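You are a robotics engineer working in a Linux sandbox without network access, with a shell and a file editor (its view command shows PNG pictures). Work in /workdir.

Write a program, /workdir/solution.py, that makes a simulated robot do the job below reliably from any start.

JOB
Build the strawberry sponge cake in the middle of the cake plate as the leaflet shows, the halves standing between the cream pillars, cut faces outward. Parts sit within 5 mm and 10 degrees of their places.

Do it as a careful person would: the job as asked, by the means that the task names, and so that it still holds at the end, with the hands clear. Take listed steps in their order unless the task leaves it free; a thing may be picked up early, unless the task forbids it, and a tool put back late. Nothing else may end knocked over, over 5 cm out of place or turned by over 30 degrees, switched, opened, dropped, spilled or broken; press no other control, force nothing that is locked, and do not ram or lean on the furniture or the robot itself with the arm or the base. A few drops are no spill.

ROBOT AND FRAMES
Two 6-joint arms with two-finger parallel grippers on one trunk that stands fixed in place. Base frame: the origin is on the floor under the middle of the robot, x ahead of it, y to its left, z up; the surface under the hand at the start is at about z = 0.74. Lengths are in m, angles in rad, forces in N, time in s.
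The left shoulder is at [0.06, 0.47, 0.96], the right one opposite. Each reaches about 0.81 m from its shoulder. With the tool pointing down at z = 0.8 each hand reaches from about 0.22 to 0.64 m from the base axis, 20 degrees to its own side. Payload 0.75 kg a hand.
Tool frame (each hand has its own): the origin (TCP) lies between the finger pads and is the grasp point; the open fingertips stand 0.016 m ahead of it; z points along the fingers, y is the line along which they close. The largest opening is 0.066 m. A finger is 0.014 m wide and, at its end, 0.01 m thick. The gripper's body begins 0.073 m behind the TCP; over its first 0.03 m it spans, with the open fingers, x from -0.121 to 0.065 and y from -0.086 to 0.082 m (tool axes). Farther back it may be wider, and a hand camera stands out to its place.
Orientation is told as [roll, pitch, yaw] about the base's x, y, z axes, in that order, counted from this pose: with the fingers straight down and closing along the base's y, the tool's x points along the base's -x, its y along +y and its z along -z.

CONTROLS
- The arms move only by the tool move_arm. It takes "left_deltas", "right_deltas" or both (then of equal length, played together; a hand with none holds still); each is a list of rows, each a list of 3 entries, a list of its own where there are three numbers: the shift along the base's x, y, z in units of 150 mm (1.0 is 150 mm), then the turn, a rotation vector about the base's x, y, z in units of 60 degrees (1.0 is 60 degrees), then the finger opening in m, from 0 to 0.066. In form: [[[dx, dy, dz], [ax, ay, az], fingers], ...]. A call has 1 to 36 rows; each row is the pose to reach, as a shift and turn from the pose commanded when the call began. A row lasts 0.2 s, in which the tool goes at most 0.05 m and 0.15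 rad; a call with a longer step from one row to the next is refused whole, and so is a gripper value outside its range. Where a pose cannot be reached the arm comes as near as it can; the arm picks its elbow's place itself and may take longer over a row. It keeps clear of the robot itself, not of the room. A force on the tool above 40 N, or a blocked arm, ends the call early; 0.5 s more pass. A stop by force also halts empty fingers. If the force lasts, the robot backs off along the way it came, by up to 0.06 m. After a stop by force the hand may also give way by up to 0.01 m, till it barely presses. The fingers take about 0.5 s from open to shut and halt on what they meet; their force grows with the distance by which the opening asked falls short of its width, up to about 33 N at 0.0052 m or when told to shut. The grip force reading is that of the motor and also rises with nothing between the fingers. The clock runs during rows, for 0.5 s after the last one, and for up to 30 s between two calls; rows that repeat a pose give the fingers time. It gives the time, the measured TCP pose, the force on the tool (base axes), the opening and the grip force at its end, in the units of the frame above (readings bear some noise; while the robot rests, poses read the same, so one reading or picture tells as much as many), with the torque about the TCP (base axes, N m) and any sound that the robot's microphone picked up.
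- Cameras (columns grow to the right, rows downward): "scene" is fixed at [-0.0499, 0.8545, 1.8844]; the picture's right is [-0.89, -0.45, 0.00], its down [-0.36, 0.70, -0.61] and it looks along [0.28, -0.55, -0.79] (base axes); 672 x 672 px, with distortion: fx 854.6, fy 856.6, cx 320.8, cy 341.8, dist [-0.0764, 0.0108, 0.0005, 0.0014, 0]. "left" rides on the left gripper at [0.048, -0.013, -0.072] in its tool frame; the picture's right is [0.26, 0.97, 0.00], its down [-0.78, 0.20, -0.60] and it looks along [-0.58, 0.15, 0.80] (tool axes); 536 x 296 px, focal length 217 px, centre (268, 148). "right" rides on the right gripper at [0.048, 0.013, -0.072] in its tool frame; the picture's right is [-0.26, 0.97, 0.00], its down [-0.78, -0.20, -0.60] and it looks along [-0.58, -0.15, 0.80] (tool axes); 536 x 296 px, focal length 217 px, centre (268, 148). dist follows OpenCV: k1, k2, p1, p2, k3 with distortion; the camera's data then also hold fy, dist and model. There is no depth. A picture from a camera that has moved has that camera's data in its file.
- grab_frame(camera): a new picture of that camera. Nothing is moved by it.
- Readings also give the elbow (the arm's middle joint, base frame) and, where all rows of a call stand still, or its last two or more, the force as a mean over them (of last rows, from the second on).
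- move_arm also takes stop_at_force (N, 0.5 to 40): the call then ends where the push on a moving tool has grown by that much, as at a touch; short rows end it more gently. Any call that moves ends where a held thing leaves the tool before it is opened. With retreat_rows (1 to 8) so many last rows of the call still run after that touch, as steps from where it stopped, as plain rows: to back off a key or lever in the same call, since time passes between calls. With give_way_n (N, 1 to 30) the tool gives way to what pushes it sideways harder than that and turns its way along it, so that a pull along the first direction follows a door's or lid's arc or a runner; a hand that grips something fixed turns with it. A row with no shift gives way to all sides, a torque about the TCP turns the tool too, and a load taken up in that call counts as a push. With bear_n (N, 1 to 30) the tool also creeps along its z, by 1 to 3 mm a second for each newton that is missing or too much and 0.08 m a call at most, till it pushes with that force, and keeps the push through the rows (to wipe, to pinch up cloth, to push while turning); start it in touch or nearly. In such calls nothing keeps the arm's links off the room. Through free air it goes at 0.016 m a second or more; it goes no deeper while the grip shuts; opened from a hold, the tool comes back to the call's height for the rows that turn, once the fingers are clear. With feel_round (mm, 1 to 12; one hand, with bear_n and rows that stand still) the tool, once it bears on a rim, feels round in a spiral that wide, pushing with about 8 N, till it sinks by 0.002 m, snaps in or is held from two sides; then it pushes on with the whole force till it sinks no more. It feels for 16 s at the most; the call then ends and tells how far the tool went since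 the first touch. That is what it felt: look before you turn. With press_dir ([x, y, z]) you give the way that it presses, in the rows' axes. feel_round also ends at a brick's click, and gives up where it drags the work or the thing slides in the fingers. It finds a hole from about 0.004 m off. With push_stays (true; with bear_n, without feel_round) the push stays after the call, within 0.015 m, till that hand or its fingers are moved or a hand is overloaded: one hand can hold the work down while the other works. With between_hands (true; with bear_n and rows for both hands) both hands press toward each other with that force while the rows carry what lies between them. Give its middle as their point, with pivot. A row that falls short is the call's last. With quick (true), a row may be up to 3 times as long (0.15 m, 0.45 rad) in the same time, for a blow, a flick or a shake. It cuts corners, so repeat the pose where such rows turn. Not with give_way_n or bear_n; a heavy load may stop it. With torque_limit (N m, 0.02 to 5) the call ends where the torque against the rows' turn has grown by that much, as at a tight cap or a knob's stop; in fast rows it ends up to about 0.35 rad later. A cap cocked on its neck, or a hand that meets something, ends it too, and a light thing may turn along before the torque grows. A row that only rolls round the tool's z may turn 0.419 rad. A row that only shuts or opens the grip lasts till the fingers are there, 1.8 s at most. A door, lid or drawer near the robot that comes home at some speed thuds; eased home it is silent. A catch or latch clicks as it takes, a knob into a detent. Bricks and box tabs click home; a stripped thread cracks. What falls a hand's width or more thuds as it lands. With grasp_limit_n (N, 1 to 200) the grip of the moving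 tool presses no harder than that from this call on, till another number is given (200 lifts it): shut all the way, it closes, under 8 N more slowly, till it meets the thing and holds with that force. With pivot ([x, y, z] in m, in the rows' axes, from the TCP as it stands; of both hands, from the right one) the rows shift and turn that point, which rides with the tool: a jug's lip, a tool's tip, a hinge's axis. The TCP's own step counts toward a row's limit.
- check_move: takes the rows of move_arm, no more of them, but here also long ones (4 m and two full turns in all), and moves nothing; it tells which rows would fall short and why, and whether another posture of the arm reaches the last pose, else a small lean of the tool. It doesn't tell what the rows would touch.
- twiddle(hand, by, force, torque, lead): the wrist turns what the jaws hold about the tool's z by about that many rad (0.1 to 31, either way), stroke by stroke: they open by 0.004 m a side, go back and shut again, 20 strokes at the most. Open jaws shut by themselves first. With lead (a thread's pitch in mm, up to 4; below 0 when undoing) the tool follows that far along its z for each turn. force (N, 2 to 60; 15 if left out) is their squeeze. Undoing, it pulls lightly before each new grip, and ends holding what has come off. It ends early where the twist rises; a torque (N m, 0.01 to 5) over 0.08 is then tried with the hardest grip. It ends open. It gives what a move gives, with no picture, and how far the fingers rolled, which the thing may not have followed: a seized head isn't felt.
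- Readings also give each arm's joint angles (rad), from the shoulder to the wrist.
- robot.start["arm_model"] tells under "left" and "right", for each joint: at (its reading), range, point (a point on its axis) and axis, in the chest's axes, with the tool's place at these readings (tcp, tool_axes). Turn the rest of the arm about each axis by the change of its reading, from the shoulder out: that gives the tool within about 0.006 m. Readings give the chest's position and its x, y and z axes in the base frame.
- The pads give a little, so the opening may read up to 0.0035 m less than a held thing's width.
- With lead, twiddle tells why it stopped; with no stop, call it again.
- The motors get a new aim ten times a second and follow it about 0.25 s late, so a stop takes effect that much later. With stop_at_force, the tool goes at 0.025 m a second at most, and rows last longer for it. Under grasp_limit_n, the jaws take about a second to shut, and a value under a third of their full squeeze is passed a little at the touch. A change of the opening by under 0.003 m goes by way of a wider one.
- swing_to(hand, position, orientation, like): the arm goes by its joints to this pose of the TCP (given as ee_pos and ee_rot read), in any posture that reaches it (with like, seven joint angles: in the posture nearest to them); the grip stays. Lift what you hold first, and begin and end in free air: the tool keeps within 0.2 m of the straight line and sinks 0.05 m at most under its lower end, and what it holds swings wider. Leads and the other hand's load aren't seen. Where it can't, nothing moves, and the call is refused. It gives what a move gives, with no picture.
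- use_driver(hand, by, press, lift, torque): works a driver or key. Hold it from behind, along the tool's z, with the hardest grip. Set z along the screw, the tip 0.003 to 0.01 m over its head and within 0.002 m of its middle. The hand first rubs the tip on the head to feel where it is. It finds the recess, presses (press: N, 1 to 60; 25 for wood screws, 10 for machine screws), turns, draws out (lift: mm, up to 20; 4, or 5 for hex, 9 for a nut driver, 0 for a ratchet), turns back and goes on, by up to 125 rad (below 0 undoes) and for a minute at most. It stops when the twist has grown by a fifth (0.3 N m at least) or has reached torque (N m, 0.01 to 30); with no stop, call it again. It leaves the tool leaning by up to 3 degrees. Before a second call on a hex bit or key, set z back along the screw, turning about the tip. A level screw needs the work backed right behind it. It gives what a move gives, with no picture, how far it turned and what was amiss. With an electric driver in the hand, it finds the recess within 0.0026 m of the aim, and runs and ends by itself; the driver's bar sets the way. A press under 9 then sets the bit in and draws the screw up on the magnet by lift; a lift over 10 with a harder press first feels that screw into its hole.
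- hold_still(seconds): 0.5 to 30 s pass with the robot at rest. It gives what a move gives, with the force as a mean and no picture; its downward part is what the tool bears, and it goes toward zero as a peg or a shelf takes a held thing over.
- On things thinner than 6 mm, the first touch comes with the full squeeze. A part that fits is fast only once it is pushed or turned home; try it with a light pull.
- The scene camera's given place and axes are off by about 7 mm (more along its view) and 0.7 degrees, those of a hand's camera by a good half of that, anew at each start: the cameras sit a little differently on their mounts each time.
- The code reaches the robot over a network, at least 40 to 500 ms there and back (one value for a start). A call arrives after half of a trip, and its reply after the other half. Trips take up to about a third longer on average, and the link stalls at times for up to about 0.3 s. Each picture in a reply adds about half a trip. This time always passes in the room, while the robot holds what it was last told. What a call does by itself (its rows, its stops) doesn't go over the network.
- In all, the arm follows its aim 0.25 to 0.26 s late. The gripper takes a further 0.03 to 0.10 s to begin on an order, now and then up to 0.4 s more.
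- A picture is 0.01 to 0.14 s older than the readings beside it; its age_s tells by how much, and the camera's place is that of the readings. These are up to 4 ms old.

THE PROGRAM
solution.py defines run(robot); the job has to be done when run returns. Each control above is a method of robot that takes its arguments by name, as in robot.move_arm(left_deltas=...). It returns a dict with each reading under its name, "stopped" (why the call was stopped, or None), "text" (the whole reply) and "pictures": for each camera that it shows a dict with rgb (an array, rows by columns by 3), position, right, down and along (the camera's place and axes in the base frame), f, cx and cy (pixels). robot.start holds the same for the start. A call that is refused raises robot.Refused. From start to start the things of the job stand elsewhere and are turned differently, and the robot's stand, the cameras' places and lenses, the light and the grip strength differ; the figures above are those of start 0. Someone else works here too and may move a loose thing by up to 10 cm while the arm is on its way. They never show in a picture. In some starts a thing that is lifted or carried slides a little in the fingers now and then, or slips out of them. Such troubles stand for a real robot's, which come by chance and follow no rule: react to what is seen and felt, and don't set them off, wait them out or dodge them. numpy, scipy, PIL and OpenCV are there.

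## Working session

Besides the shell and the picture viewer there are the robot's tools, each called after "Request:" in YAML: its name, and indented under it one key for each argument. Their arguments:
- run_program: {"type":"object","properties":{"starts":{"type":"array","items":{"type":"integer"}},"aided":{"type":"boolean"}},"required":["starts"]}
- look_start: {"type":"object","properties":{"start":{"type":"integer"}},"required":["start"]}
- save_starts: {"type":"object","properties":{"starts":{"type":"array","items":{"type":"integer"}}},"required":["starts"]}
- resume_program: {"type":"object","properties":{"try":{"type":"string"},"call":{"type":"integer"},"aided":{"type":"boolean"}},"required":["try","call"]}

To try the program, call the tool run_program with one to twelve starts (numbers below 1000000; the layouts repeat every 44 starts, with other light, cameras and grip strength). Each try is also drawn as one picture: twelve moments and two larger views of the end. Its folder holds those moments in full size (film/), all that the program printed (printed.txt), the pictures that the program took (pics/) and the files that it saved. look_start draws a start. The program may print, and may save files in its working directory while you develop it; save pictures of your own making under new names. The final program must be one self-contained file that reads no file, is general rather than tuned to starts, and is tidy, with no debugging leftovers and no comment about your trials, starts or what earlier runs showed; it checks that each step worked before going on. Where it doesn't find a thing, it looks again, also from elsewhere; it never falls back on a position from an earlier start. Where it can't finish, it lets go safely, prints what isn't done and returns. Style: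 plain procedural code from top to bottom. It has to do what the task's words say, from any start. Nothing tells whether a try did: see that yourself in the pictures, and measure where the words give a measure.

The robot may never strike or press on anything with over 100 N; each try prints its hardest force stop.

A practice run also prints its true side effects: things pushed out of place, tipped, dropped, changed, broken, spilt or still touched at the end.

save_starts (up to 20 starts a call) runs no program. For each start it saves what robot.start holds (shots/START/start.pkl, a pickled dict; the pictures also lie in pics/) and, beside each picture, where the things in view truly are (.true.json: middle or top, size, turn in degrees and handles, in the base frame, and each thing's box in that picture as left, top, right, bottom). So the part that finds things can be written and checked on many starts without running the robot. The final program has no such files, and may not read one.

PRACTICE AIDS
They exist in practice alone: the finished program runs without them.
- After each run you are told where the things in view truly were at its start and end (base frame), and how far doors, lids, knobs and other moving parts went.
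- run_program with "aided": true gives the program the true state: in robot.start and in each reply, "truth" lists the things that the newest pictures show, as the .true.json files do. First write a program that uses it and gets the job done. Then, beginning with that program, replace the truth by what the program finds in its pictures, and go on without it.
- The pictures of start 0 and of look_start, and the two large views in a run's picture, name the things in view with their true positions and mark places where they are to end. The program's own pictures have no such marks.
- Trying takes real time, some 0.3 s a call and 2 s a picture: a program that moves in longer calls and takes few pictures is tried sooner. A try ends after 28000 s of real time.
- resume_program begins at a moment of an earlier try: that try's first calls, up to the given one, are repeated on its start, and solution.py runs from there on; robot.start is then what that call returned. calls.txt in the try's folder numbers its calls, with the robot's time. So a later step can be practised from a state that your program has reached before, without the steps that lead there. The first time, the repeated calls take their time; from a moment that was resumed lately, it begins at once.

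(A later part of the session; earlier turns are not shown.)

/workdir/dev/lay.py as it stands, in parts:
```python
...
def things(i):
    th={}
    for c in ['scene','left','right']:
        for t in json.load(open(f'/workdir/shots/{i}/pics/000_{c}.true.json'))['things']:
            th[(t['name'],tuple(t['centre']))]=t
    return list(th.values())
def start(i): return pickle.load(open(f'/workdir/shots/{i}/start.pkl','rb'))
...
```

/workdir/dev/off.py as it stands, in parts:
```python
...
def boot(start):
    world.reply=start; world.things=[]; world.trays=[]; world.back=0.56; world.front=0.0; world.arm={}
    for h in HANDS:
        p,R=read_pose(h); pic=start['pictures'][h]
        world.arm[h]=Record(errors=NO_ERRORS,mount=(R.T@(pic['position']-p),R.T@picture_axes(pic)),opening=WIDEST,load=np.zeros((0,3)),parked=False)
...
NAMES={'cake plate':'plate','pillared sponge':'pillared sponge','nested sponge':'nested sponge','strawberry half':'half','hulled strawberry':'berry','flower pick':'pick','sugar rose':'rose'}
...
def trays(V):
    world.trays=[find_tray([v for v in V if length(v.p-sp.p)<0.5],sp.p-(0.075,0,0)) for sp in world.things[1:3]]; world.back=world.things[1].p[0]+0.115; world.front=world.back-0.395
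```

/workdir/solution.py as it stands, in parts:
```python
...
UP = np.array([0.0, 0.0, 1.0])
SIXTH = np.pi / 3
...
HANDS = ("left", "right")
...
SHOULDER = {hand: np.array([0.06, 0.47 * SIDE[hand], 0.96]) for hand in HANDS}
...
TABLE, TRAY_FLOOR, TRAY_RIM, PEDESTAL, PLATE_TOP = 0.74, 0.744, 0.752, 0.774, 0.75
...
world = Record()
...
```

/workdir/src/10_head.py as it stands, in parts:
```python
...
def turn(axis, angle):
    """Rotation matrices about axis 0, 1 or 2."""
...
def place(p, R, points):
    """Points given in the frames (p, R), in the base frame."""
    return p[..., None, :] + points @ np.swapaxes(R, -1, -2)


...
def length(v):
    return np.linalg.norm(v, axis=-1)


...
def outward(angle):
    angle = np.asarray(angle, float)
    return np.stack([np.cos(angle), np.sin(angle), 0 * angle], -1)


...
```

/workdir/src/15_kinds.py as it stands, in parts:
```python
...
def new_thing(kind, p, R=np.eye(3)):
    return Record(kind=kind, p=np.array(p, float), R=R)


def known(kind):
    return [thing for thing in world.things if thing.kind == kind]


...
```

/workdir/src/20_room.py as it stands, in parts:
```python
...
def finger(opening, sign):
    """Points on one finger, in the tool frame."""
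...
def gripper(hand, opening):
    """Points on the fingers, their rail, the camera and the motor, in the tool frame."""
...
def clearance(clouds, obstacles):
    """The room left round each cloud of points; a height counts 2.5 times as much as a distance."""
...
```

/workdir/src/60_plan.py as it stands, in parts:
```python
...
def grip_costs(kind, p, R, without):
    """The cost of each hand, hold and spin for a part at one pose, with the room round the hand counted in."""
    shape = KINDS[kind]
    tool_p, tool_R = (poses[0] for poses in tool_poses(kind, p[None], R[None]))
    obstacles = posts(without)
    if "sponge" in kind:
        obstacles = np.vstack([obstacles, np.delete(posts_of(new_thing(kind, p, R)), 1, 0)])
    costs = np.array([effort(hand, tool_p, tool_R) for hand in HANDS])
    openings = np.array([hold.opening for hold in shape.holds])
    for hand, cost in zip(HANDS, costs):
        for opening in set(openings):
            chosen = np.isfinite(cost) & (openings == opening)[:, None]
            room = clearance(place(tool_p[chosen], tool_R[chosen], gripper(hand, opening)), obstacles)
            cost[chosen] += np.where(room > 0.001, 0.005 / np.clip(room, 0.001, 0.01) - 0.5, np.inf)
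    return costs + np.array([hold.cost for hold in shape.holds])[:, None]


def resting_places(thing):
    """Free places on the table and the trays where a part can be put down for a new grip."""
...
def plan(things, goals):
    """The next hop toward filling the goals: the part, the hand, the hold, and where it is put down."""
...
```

```bash
cd /workdir && cat > dev/simplan.py <<'EOF'
"""Runs the planner on true layouts with perfect execution."""
exec(open('/workdir/dev/off.py').read())
sys.path.insert(0,'/workdir/dev'); import lay
def from_truth(i):
    boot(lay.start(i)); T=lay.things(i)
    for t in T:
        k=NAMES.get(t['name'])
        if not k or k=='rose': continue
        R=turn(2,np.radians(t['yaw']+(30 if 'sponge' in k else 0))); p=np.array([*t['centre'][:2],t['foot_top_z'][0]])
        if k=='half': p=p+R[:,0]*0.0077
        world.things.append(new_thing(k,p,R))
        if 'sponge' in k:
            A=turn(2,np.radians(t['yaw']+90)); tr=Record(p=np.r_[p[:2],TRAY_FLOOR]-0.075*A[:,0],R=A); world.trays.append(tr)
            world.things+=[new_thing('pedestal',np.r_[p[:2],TRAY_FLOOR]),new_thing('holder',tr.p+A@(-0.026,-0.099*np.sign(p[1]),0))]
    world.back=known('pillared sponge')[0].p[0]+0.11; world.front=world.back-0.385
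def goals_for(kind,c):
    a=np.arange(6)*SIXTH; c=np.r_[c[:2],0]
    return {'pillared sponge':[new_thing(kind,c+0.75*UP)],'nested sponge':[new_thing(kind,c+0.814*UP)],
     'half':[new_thing(kind,c+0.78*UP+0.07*outward(x+SIXTH/2),turn(2,x+SIXTH/2)) for x in a],
     'berry':[new_thing(kind,c+0.844*UP+0.056*outward(x)) for x in a],'pick':[new_thing(kind,c+0.791*UP)],'rose':[new_thing(kind,c+0.842*UP)]}[kind]
def simulate(i,verbose=False):
    out=''
    for kind in ('pillared sponge','half','nested sponge','berry','pick','rose'):
        goals=goals_for(kind,known('plate')[0].p); out+=' |'
        if kind=='rose' and not known('rose'):
            p,R=resting_places(new_thing('rose',[0,0,0])); k=dice.choice(np.flatnonzero(p[:,1]<0)); world.things.append(new_thing('rose',p[k],R[k]))
        loose=known(kind)
        for _ in range(20):
            if not goals or not loose: break
            try: hop=plan(loose,goals)
            except Unfinished: out+=' FAIL%d'%len(goals); 
            else:
                hop.thing.p,hop.thing.R=hop.end.p,hop.end.R
                out+=' '+hop.hand[0].upper()+('%.1f'%hop.cost if hop.end is hop.goal else '>')
                if hop.end is hop.goal: goals=[g for g in goals if g is not hop.goal]; loose=[t for t in loose if t is not hop.thing]
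                continue
            for t,g in zip(loose,goals): t.p,t.R=g.p,g.R
            break
    return out
if __name__=='__main__':
  for i in map(int,sys.argv[1:]):
    from_truth(i); c=known('plate')[0].p; t0=time.time()
    print(i,[round(float(length((c-SHOULDER[h])[:2])),2) for h in HANDS],simulate(i),'%.0fs'%(time.time()-t0),flush=True)
EOF
(python3 dev/simplan.py $(seq 0 2 33) > /tmp/a.txt 2>&1 &); python3 dev/simplan.py $(seq 1 2 33) > /tmp/b.txt 2>&1; sleep 5; sort -n /tmp/a.txt /tmp/b.txt
```

```text
0 [0.61, 0.61]  | L0.6 | L0.3 L0.6 L1.3 L1.9 L> R0.3 L> R1.6 | R0.9 | R0.9 R0.9 R1.0 R1.5 R1.5 R1.9 | L4.1 | R0.7 14s
1 [0.66, 0.61]  | L0.8 | L1.8 L2.5 L2.8 L> R0.4 L6.4 L> R1.7 | R0.9 | R0.9 R1.0 R1.0 R1.5 R1.6 R1.8 | L4.2 | R3.5 13s
2 [0.63, 0.64]  | L0.6 | L0.6 L1.0 L1.2 L3.0 L> R2.9 L> R1.1 | R1.3 | R0.9 R0.9 R1.5 R1.7 R2.0 R3.1 | L4.1 | R0.7 16s
3 [0.57, 0.59]  | L0.2 | L0.2 L0.3 L0.5 L1.8 L3.3 R> R0.6 | R0.5 | R0.8 R0.8 R1.0 R1.0 R1.2 R1.5 | L4.1 | R0.6 26s
4 [0.61, 0.7]  | L0.6 | L0.4 L0.7 L0.9 L2.6 L7.2 FAIL1 | R2.0 | R1.4 R1.7 R2.5 R3.0 R> L1.0 R> L1.5 | L4.1 | R1.0 13s
5 [0.55, 0.57]  | L0.0 | L0.2 L0.3 L0.3 L0.7 L2.9 L3.0 | R0.5 | R0.8 R0.8 R0.8 R0.9 R1.0 R1.5 | L1.5 | R0.7 15s
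6 [0.68, 0.59]  | L1.0 | L3.2 L> R1.8 L> R1.8 L> R1.8 L> R1.8 FAIL1 | R0.8 | R0.8 R0.9 R1.0 R1.0 R1.4 R1.5 | L4.8 | R1.8 15s
7 [0.62, 0.6]  | L0.6 | L0.3 L0.6 L1.8 L2.7 L> R1.2 FAIL1 | R0.8 | R0.8 R0.9 R1.0 R1.3 R1.5 R1.5 | L4.1 | R0.7 13s
8 [0.68, 0.59]  | L1.0 | L2.9 L> R0.4 L> R0.6 L> R0.3 L> R1.0 | R0.7 | R0.8 R0.8 R1.0 R1.0 R1.5 R1.6 | L4.7 | R1.1 17s
9 [0.58, 0.71]  | L0.2 | L0.2 L0.3 L0.4 L0.8 L1.8 FAIL1 | R2.1 | R1.5 R2.2 R2.5 R> L1.0 R> L1.3 R> L1.0 | L4.1 | R0.9 13s
10 [0.6, 0.63]  | L0.6 | L0.3 L0.7 L1.7 L2.4 L> R0.8 L> R2.5 | R1.1 | R0.9 R0.9 R1.0 R1.5 R1.6 R2.7 | L4.1 | R0.7 14s
11 [0.58, 0.6]  | L0.2 | L0.3 L0.4 L1.6 L2.4 L> R0.2 L> R1.0 | R0.8 | R0.8 R0.9 R1.0 R1.4 R1.5 R1.7 | L4.1 | R0.6 16s
12 [0.65, 0.71]  | L0.8 | L1.1 L1.1 L1.7 L6.6 FAIL2 | R2.2 | R1.5 R1.8 R2.8 R3.4 R> L1.4 R> L2.4 | L4.1 | R0.8 13s
13 [0.58, 0.66]  | L0.2 | L0.3 L0.3 L0.5 L0.7 L3.3 L> R6.2 | R1.5 | R0.9 R1.4 R1.6 R2.2 R2.6 R> L1.4 | L4.1 | R0.7 14s
14 [0.69, 0.69]  | L1.1 | L6.4 L6.6 L> R6.3 L> R6.3 FAIL2 | R1.9 | R1.4 R1.4 R2.1 R2.6 R> L3.0 FAIL1 | L4.2 | R1.0 11s
15 [0.69, 0.78]  | L1.1 | L6.4 L6.4 FAIL4 | FAIL1 | R2.7 R3.4 R> L2.1 R> L1.4 FAIL2 | L4.2 | R3.7 7s
16 [0.67, 0.52]  | L1.1 | L3.0 L3.3 L> R0.5 L> R0.9 L> R0.4 L> R0.5 | R0.4 | R0.8 R0.8 R0.8 R0.8 R0.9 R0.9 | R4.4 | R0.6 19s
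17 [0.73, 0.58]  | L6.9 | L> R0.4 L> R0.3 L> R0.3 L> R1.0 L> R1.7 FAIL1 | R0.5 | R0.8 R0.8 R0.9 R1.0 R1.4 R1.5 | R4.7 | R0.8 15s
18 [0.64, 0.59]  | L0.7 | L0.7 L0.8 L2.6 L3.1 L> R0.2 L> R0.9 | R0.6 | R0.8 R0.8 R1.0 R1.0 R1.6 R1.6 | L4.2 | R0.6 19s
19 [0.69, 0.6]  | L1.1 | L> R2.7 L> R2.7 L> R2.7 L6.4 L> R2.8 FAIL1 | R0.8 | R0.8 R0.9 R1.0 R1.2 R1.5 R1.5 | L5.1 | R0.9 16s
20 [0.57, 0.72]  | L0.2 | L0.3 L0.3 L0.6 L1.5 L2.7 FAIL1 | R2.4 | R1.5 R2.2 R2.7 R> L0.8 R> L1.1 R> L1.0 | L2.0 | R1.2 14s
21 [0.69, 0.65]  | L1.0 | L3.3 L> R1.4 L> R1.4 L> R1.8 L> R6.5 FAIL1 | R1.5 | R0.9 R1.0 R1.6 R1.8 R2.6 R3.2 | L4.2 | R3.9 16s
22 [0.59, 0.61]  | L0.3 | L0.3 L0.5 L0.7 L> R0.2 L5.2 L> R1.0 | R0.8 | R0.8 R1.0 R1.0 R1.6 R1.6 R1.8 | L4.1 | R0.7 13s
23 [0.74, 0.62]  | L7.1 | L> R0.4 L> R0.7 L> R0.5 L> R2.7 FAIL2 | R1.1 | R0.9 R1.0 R1.2 R1.6 R1.6 R1.9 | L4.3 | R1.6 14s
24 [0.71, 0.67]  | L1.8 | L> R2.5 L> R2.6 FAIL4 | R1.8 | R1.1 R1.5 R1.6 R2.5 R2.7 R5.2 | L4.2 | R0.7 9s
25 [0.69, 0.76]  | L1.1 | L6.3 L6.4 FAIL4 | R5.3 | R2.2 R2.7 R> L1.4 R> L2.5 FAIL2 | L4.2 | R1.9 8s
26 [0.72, 0.69]  | L2.6 | L> R6.3 L> R6.3 FAIL4 | R2.0 | R1.4 R1.5 R2.6 R2.7 R> L3.0 FAIL1 | L4.2 | R1.5 12s
27 [0.61, 0.64]  | L0.6 | L1.0 L1.7 L1.7 L> R2.9 L> R0.9 L5.2 | R1.3 | R0.9 R1.0 R1.5 R1.8 R2.1 R> L1.0 | L4.1 | R0.6 14s
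28 [0.67, 0.77]  | L0.9 | L2.5 L2.6 FAIL4 | FAIL1 | R2.4 R3.3 R> L2.3 R> L1.7 R> L1.5 FAIL1 | L4.2 | FAIL1 9s
29 [0.75, 0.58]  | FAIL1 | R0.9 L> R0.3 L> R0.4 L> R1.0 FAIL2 | R0.5 | R0.8 R0.8 R0.9 R1.0 R1.3 R1.5 | L4.3 | FAIL1 13s
30 [0.73, 0.63]  | L3.1 | L> R1.5 L> R2.9 L> R1.6 L> R1.6 FAIL2 | R1.1 | R0.9 R0.9 R1.3 R1.4 R1.6 R2.1 | L4.2 | R0.7 13s
31 [0.63, 0.68]  | L0.6 | L0.3 L0.4 L1.0 L2.6 L> R2.7 FAIL1 | R1.8 | R1.2 R1.5 R1.6 R2.6 R2.9 R> L1.1 | L4.1 | FAIL1 12s
32 [0.64, 0.7]  | L0.7 | L0.8 L0.9 L1.2 L6.3 L> R6.6 FAIL1 | R2.0 | R1.5 R1.5 R2.5 R2.7 R> L1.4 R> L2.4 | L4.1 | R1.2 15s
33 [0.67, 0.62]  | L0.9 | L1.7 L2.8 L3.1 L> R0.4 L6.6 L> R1.8 | R1.0 | R0.9 R0.9 R1.0 R1.5 R1.6 R1.9 | L4.2 | R0.7 14s
```

```bash
cd /workdir && python3 - <<'EOF'
s=open('/workdir/src/60_plan.py').read()
old=s[s.index("    openings = np.array([hold.opening for hold in shape.holds])"):s.index("    return costs + np.array([hold.cost")]
new='''    gaps = np.array([(hold.width, hold.opening) for hold in shape.holds])
    for hand, cost in zip(HANDS, costs):
        for width, opening in np.unique(gaps, axis=0):
            chosen = np.isfinite(cost) & (gaps[:, :1] == width)
            points = np.vstack([gripper(hand, opening), finger(width, 1), finger(width, -1)])
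            room = clearance(place(tool_p[chosen], tool_R[chosen], points), obstacles)
            cost[chosen] += np.where(room > 0.001, 0.005 / np.clip(room, 0.001, 0.01) - 0.5, np.inf)
'''
s=s.replace(old,new)
open('/workdir/src/60_plan.py','w').write(s)
EOF
cat > /tmp/m1.py <<'EOF'
exec(open('/workdir/dev/simplan.py').read().split("if __name__")[0])
boot(lay.start(0)); world.back=2
f=lambda c:'  - ' if np.isinf(c) else '%4.1f'%c
print('slots 30 90 150 210 270 330 (left | right)   berries worst, sponge L R, turn60 best')
for y in (0,0.05,0.1):
  for x in (0.38,0.42,0.46,0.48,0.5,0.52,0.55,0.58):
    c=np.array([x,y,0.74]); world.things=[new_thing('plate',c)]
    sp=grip_costs('pillared sponge',c+0.01*UP,np.eye(3),None)
    world.things.append(new_thing('pillared sponge',c+0.01*UP))
    H=np.array([grip_costs('half',g.p,g.R,None).min((1,2)) for g in goals_for('half',c)])
    ns=grip_costs('nested sponge',c+0.074*UP,np.eye(3),None).min((1,2))
    world.things.append(new_thing('nested sponge',c+0.074*UP))
    B=np.array([grip_costs('berry',g.p,g.R,None).min((1,2)) for g in goals_for('berry',c)])
    print(x,y,[round(float(length((c-SHOULDER[h])[:2])),2) for h in HANDS],*map(f,H[:,0]),'|',*map(f,H[:,1]),'| b',f(B.min(1).max()),f(B[:,1].max()),'P',*map(f,sp.min((1,2))),'N',*map(f,ns),'T',*map(f,(sp+np.roll(sp,1,2)).min((1,2))))
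print([ (i,[ (t['yaw']) for t in lay.things(i) if t['name'] in('cake plate','pillared sponge','nested sponge')]) for i in range(0,34,2)])
EOF
python3 /tmp/m1.py; grep -rh -i -A3 "side eff" runs/011_start*/*.txt 2>/dev/null | head -20; ls runs/011_start5
```

```text
slots 30 90 150 210 270 330 (left | right)   berries worst, sponge L R, turn60 best
0.38 0 [0.57, 0.57]  0.7  0.4  0.4  0.5  3.0   -  |   -   3.0  0.5  0.4  0.4  0.7 | b  0.5  0.7 P  0.1  0.1 N  0.2  0.2 T  0.3  0.3
0.42 0 [0.59, 0.59]  1.1  0.4  0.4  0.8   -    -  |   -    -   0.8  0.4  0.4  1.1 | b  0.7  0.7 P  0.2  0.2 N  0.4  0.4 T  0.6  0.6
0.46 0 [0.62, 0.62]  2.0  0.6  0.4  1.4   -    -  |   -    -   1.4  0.4  0.6  2.0 | b  0.7  0.9 P  0.3  0.3 N  0.6  0.6 T  0.7  0.7
0.48 0 [0.63, 0.63]  2.4  0.8  0.6  1.5   -    -  |   -    -   1.5  0.6  0.8  2.4 | b  0.8  1.0 P  0.3  0.3 N  0.6  0.6 T  0.8  0.8
0.5 0 [0.64, 0.64]  3.0  1.3  1.2  1.9   -    -  |   -    -   1.9  1.2  1.3  3.0 | b  1.0  1.0 P  0.4  0.4 N  0.7  0.7 T  1.0  1.0
0.52 0 [0.66, 0.66]   -   1.8  2.3  2.3   -    -  |   -    -   2.3  2.3  1.8   -  | b  1.0  1.1 P  0.4  0.4 N  0.7  0.7 T  1.3  1.3
0.55 0 [0.68, 0.68]   -   2.7   -   3.1   -    -  |   -    -   3.1   -   2.7   -  | b  1.4  2.5 P  0.5  0.5 N  0.9  0.9 T  3.0  3.0
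0.58 0 [0.7, 0.7]   -    -    -    -    -    -  |   -    -    -    -    -    -  | b  2.6  3.0 P  0.9  0.9 N  1.0  1.0 T   -    - 
0.38 0.05 [0.53, 0.61]  0.4  0.4  0.4  0.4  0.8  1.2 |   -    -   1.5  0.4  0.4  1.5 | b  0.5  0.8 P  0.0  0.3 N  0.2  0.4 T  0.0  0.7
0.42 0.05 [0.55, 0.63]  0.5  0.4  0.4  0.4  1.7   -  |   -    -   1.8  0.8  0.9  2.2 | b  0.5  1.0 P  0.0  0.3 N  0.2  0.6 T  0.0  0.8
0.46 0.05 [0.58, 0.66]  1.0  0.4  0.4  0.5  2.7   -  |   -    -   2.4  2.0  1.8   -  | b  0.7  1.1 P  0.1  0.4 N  0.2  0.7 T  0.3  1.1
0.48 0.05 [0.59, 0.67]  1.5  0.4  0.4  0.8   -    -  |   -    -   2.8  3.0  2.3   -  | b  0.7  1.5 P  0.2  0.5 N  0.4  0.9 T  0.6  1.3
0.5 0.05 [0.61, 0.68]  1.9  0.5  0.4  0.8   -    -  |   -    -    -    -   2.9   -  | b  0.7  2.6 P  0.3  0.5 N  0.4  0.9 T  0.7  2.5
0.52 0.05 [0.62, 0.69]  2.4  0.8  0.5  1.3   -    -  |   -    -    -    -    -    -  | b  1.0  3.1 P  0.3  0.8 N  0.6  1.0 T  0.8  7.8
0.55 0.05 [0.65, 0.71]   -   1.5  1.2  1.8   -    -  |   -    -    -    -    -    -  | b  1.0   -  P  0.4  1.3 N  0.7  1.2 T  1.2   - 
0.58 0.05 [0.67, 0.74]   -   2.3   -   2.4   -    -  |   -    -    -    -    -    -  | b  1.3   -  P  0.4  3.9 N  0.9  1.5 T  3.0   - 
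0.38 0.1 [0.49, 0.65]  0.4  0.4  0.4  0.4  0.4  0.4 |   -    -   2.6  1.7  1.6  2.6 | b  0.4  1.1 P  0.0  0.4 N  0.2  0.7 T  0.0  0.9
0.42 0.1 [0.52, 0.67]  0.4  0.4  0.4  0.4  0.4  0.8 |   -    -    -   2.9  2.8   -  | b  0.5  1.7 P  0.0  0.6 N  0.2  0.9 T  0.0  1.2
0.46 0.1 [0.54, 0.7]  0.5  0.4  0.4  0.4  1.0   -  |   -    -    -    -    -    -  | b  0.5  2.8 P  0.0  1.1 N  0.2  1.0 T  0.0  2.8
0.48 0.1 [0.56, 0.71]  0.8  0.4  0.4  0.4  1.5   -  |   -    -    -    -    -    -  | b  0.6  3.3 P  0.0  1.4 N  0.2  1.0 T  0.0  7.9
0.5 0.1 [0.57, 0.72]  1.1  0.4  0.5  0.4  2.0   -  |   -    -    -    -    -    -  | b  0.7   -  P  0.1  1.9 N  0.2  1.2 T  0.3   - 
0.52 0.1 [0.59, 0.73]  1.6  0.4  0.5  0.5  2.6   -  |   -    -    -    -    -    -  | b  0.7   -  P  0.2  4.1 N  0.4  1.3 T  0.5   - 
0.55 0.1 [0.61, 0.75]  2.4  0.8  0.5  0.8   -    -  |   -    -    -    -    -    -  | b  0.8   -  P  0.3   -  N  0.6  2.4 T  0.8   - 
0.58 0.1 [0.64, 0.77]   -   1.3  0.8  1.5   -    -  |   -    -    -    -    -    -  | b  1.0   -  P  0.3   -  N  0.7   -  T  1.3   - 
[(0, [-1.0, -90.0, -89.0]), (2, [-2.0, -90.0, -91.0]), (4, [13.0, -90.0, -91.0]), (6, [-2.0, -91.0, -93.0]), (8, [3.0, -90.0, -89.0]), (10, [5.0, -90.0, -90.0]), (12, [-1.0, -90.0, -90.0]), (14, [-6.0, -90.0, -91.0]), (16, [0.0, -88.0, -91.0]), (18, [-1.0, -93.0, -90.0]), (20, [4.0, -90.0, -94.0]), (22, [7.0, -90.0, -93.0]), (24, [2.0, -90.0, -93.0]), (26, [3.0, -91.0, -91.0]), (28, [0.0, -90.0, -91.0]), (30, [5.0, -90.0, -88.0]), (32, [0.0, -90.0, -89.0])]
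calls.txt
film
film.png
half0.png
half1.png
half2.png
half3.png
leaf0.png
leaf1.png
leaf2.png
leaf3.png
log.pkl
log.txt
out.pkl
pick0.png
pick1.png
pick2.png
pics
printed.txt
rose0.png
rose1.png
rose2.png
rose3.png
rose4.png
rose5.png
rose6.png
solution.py
```

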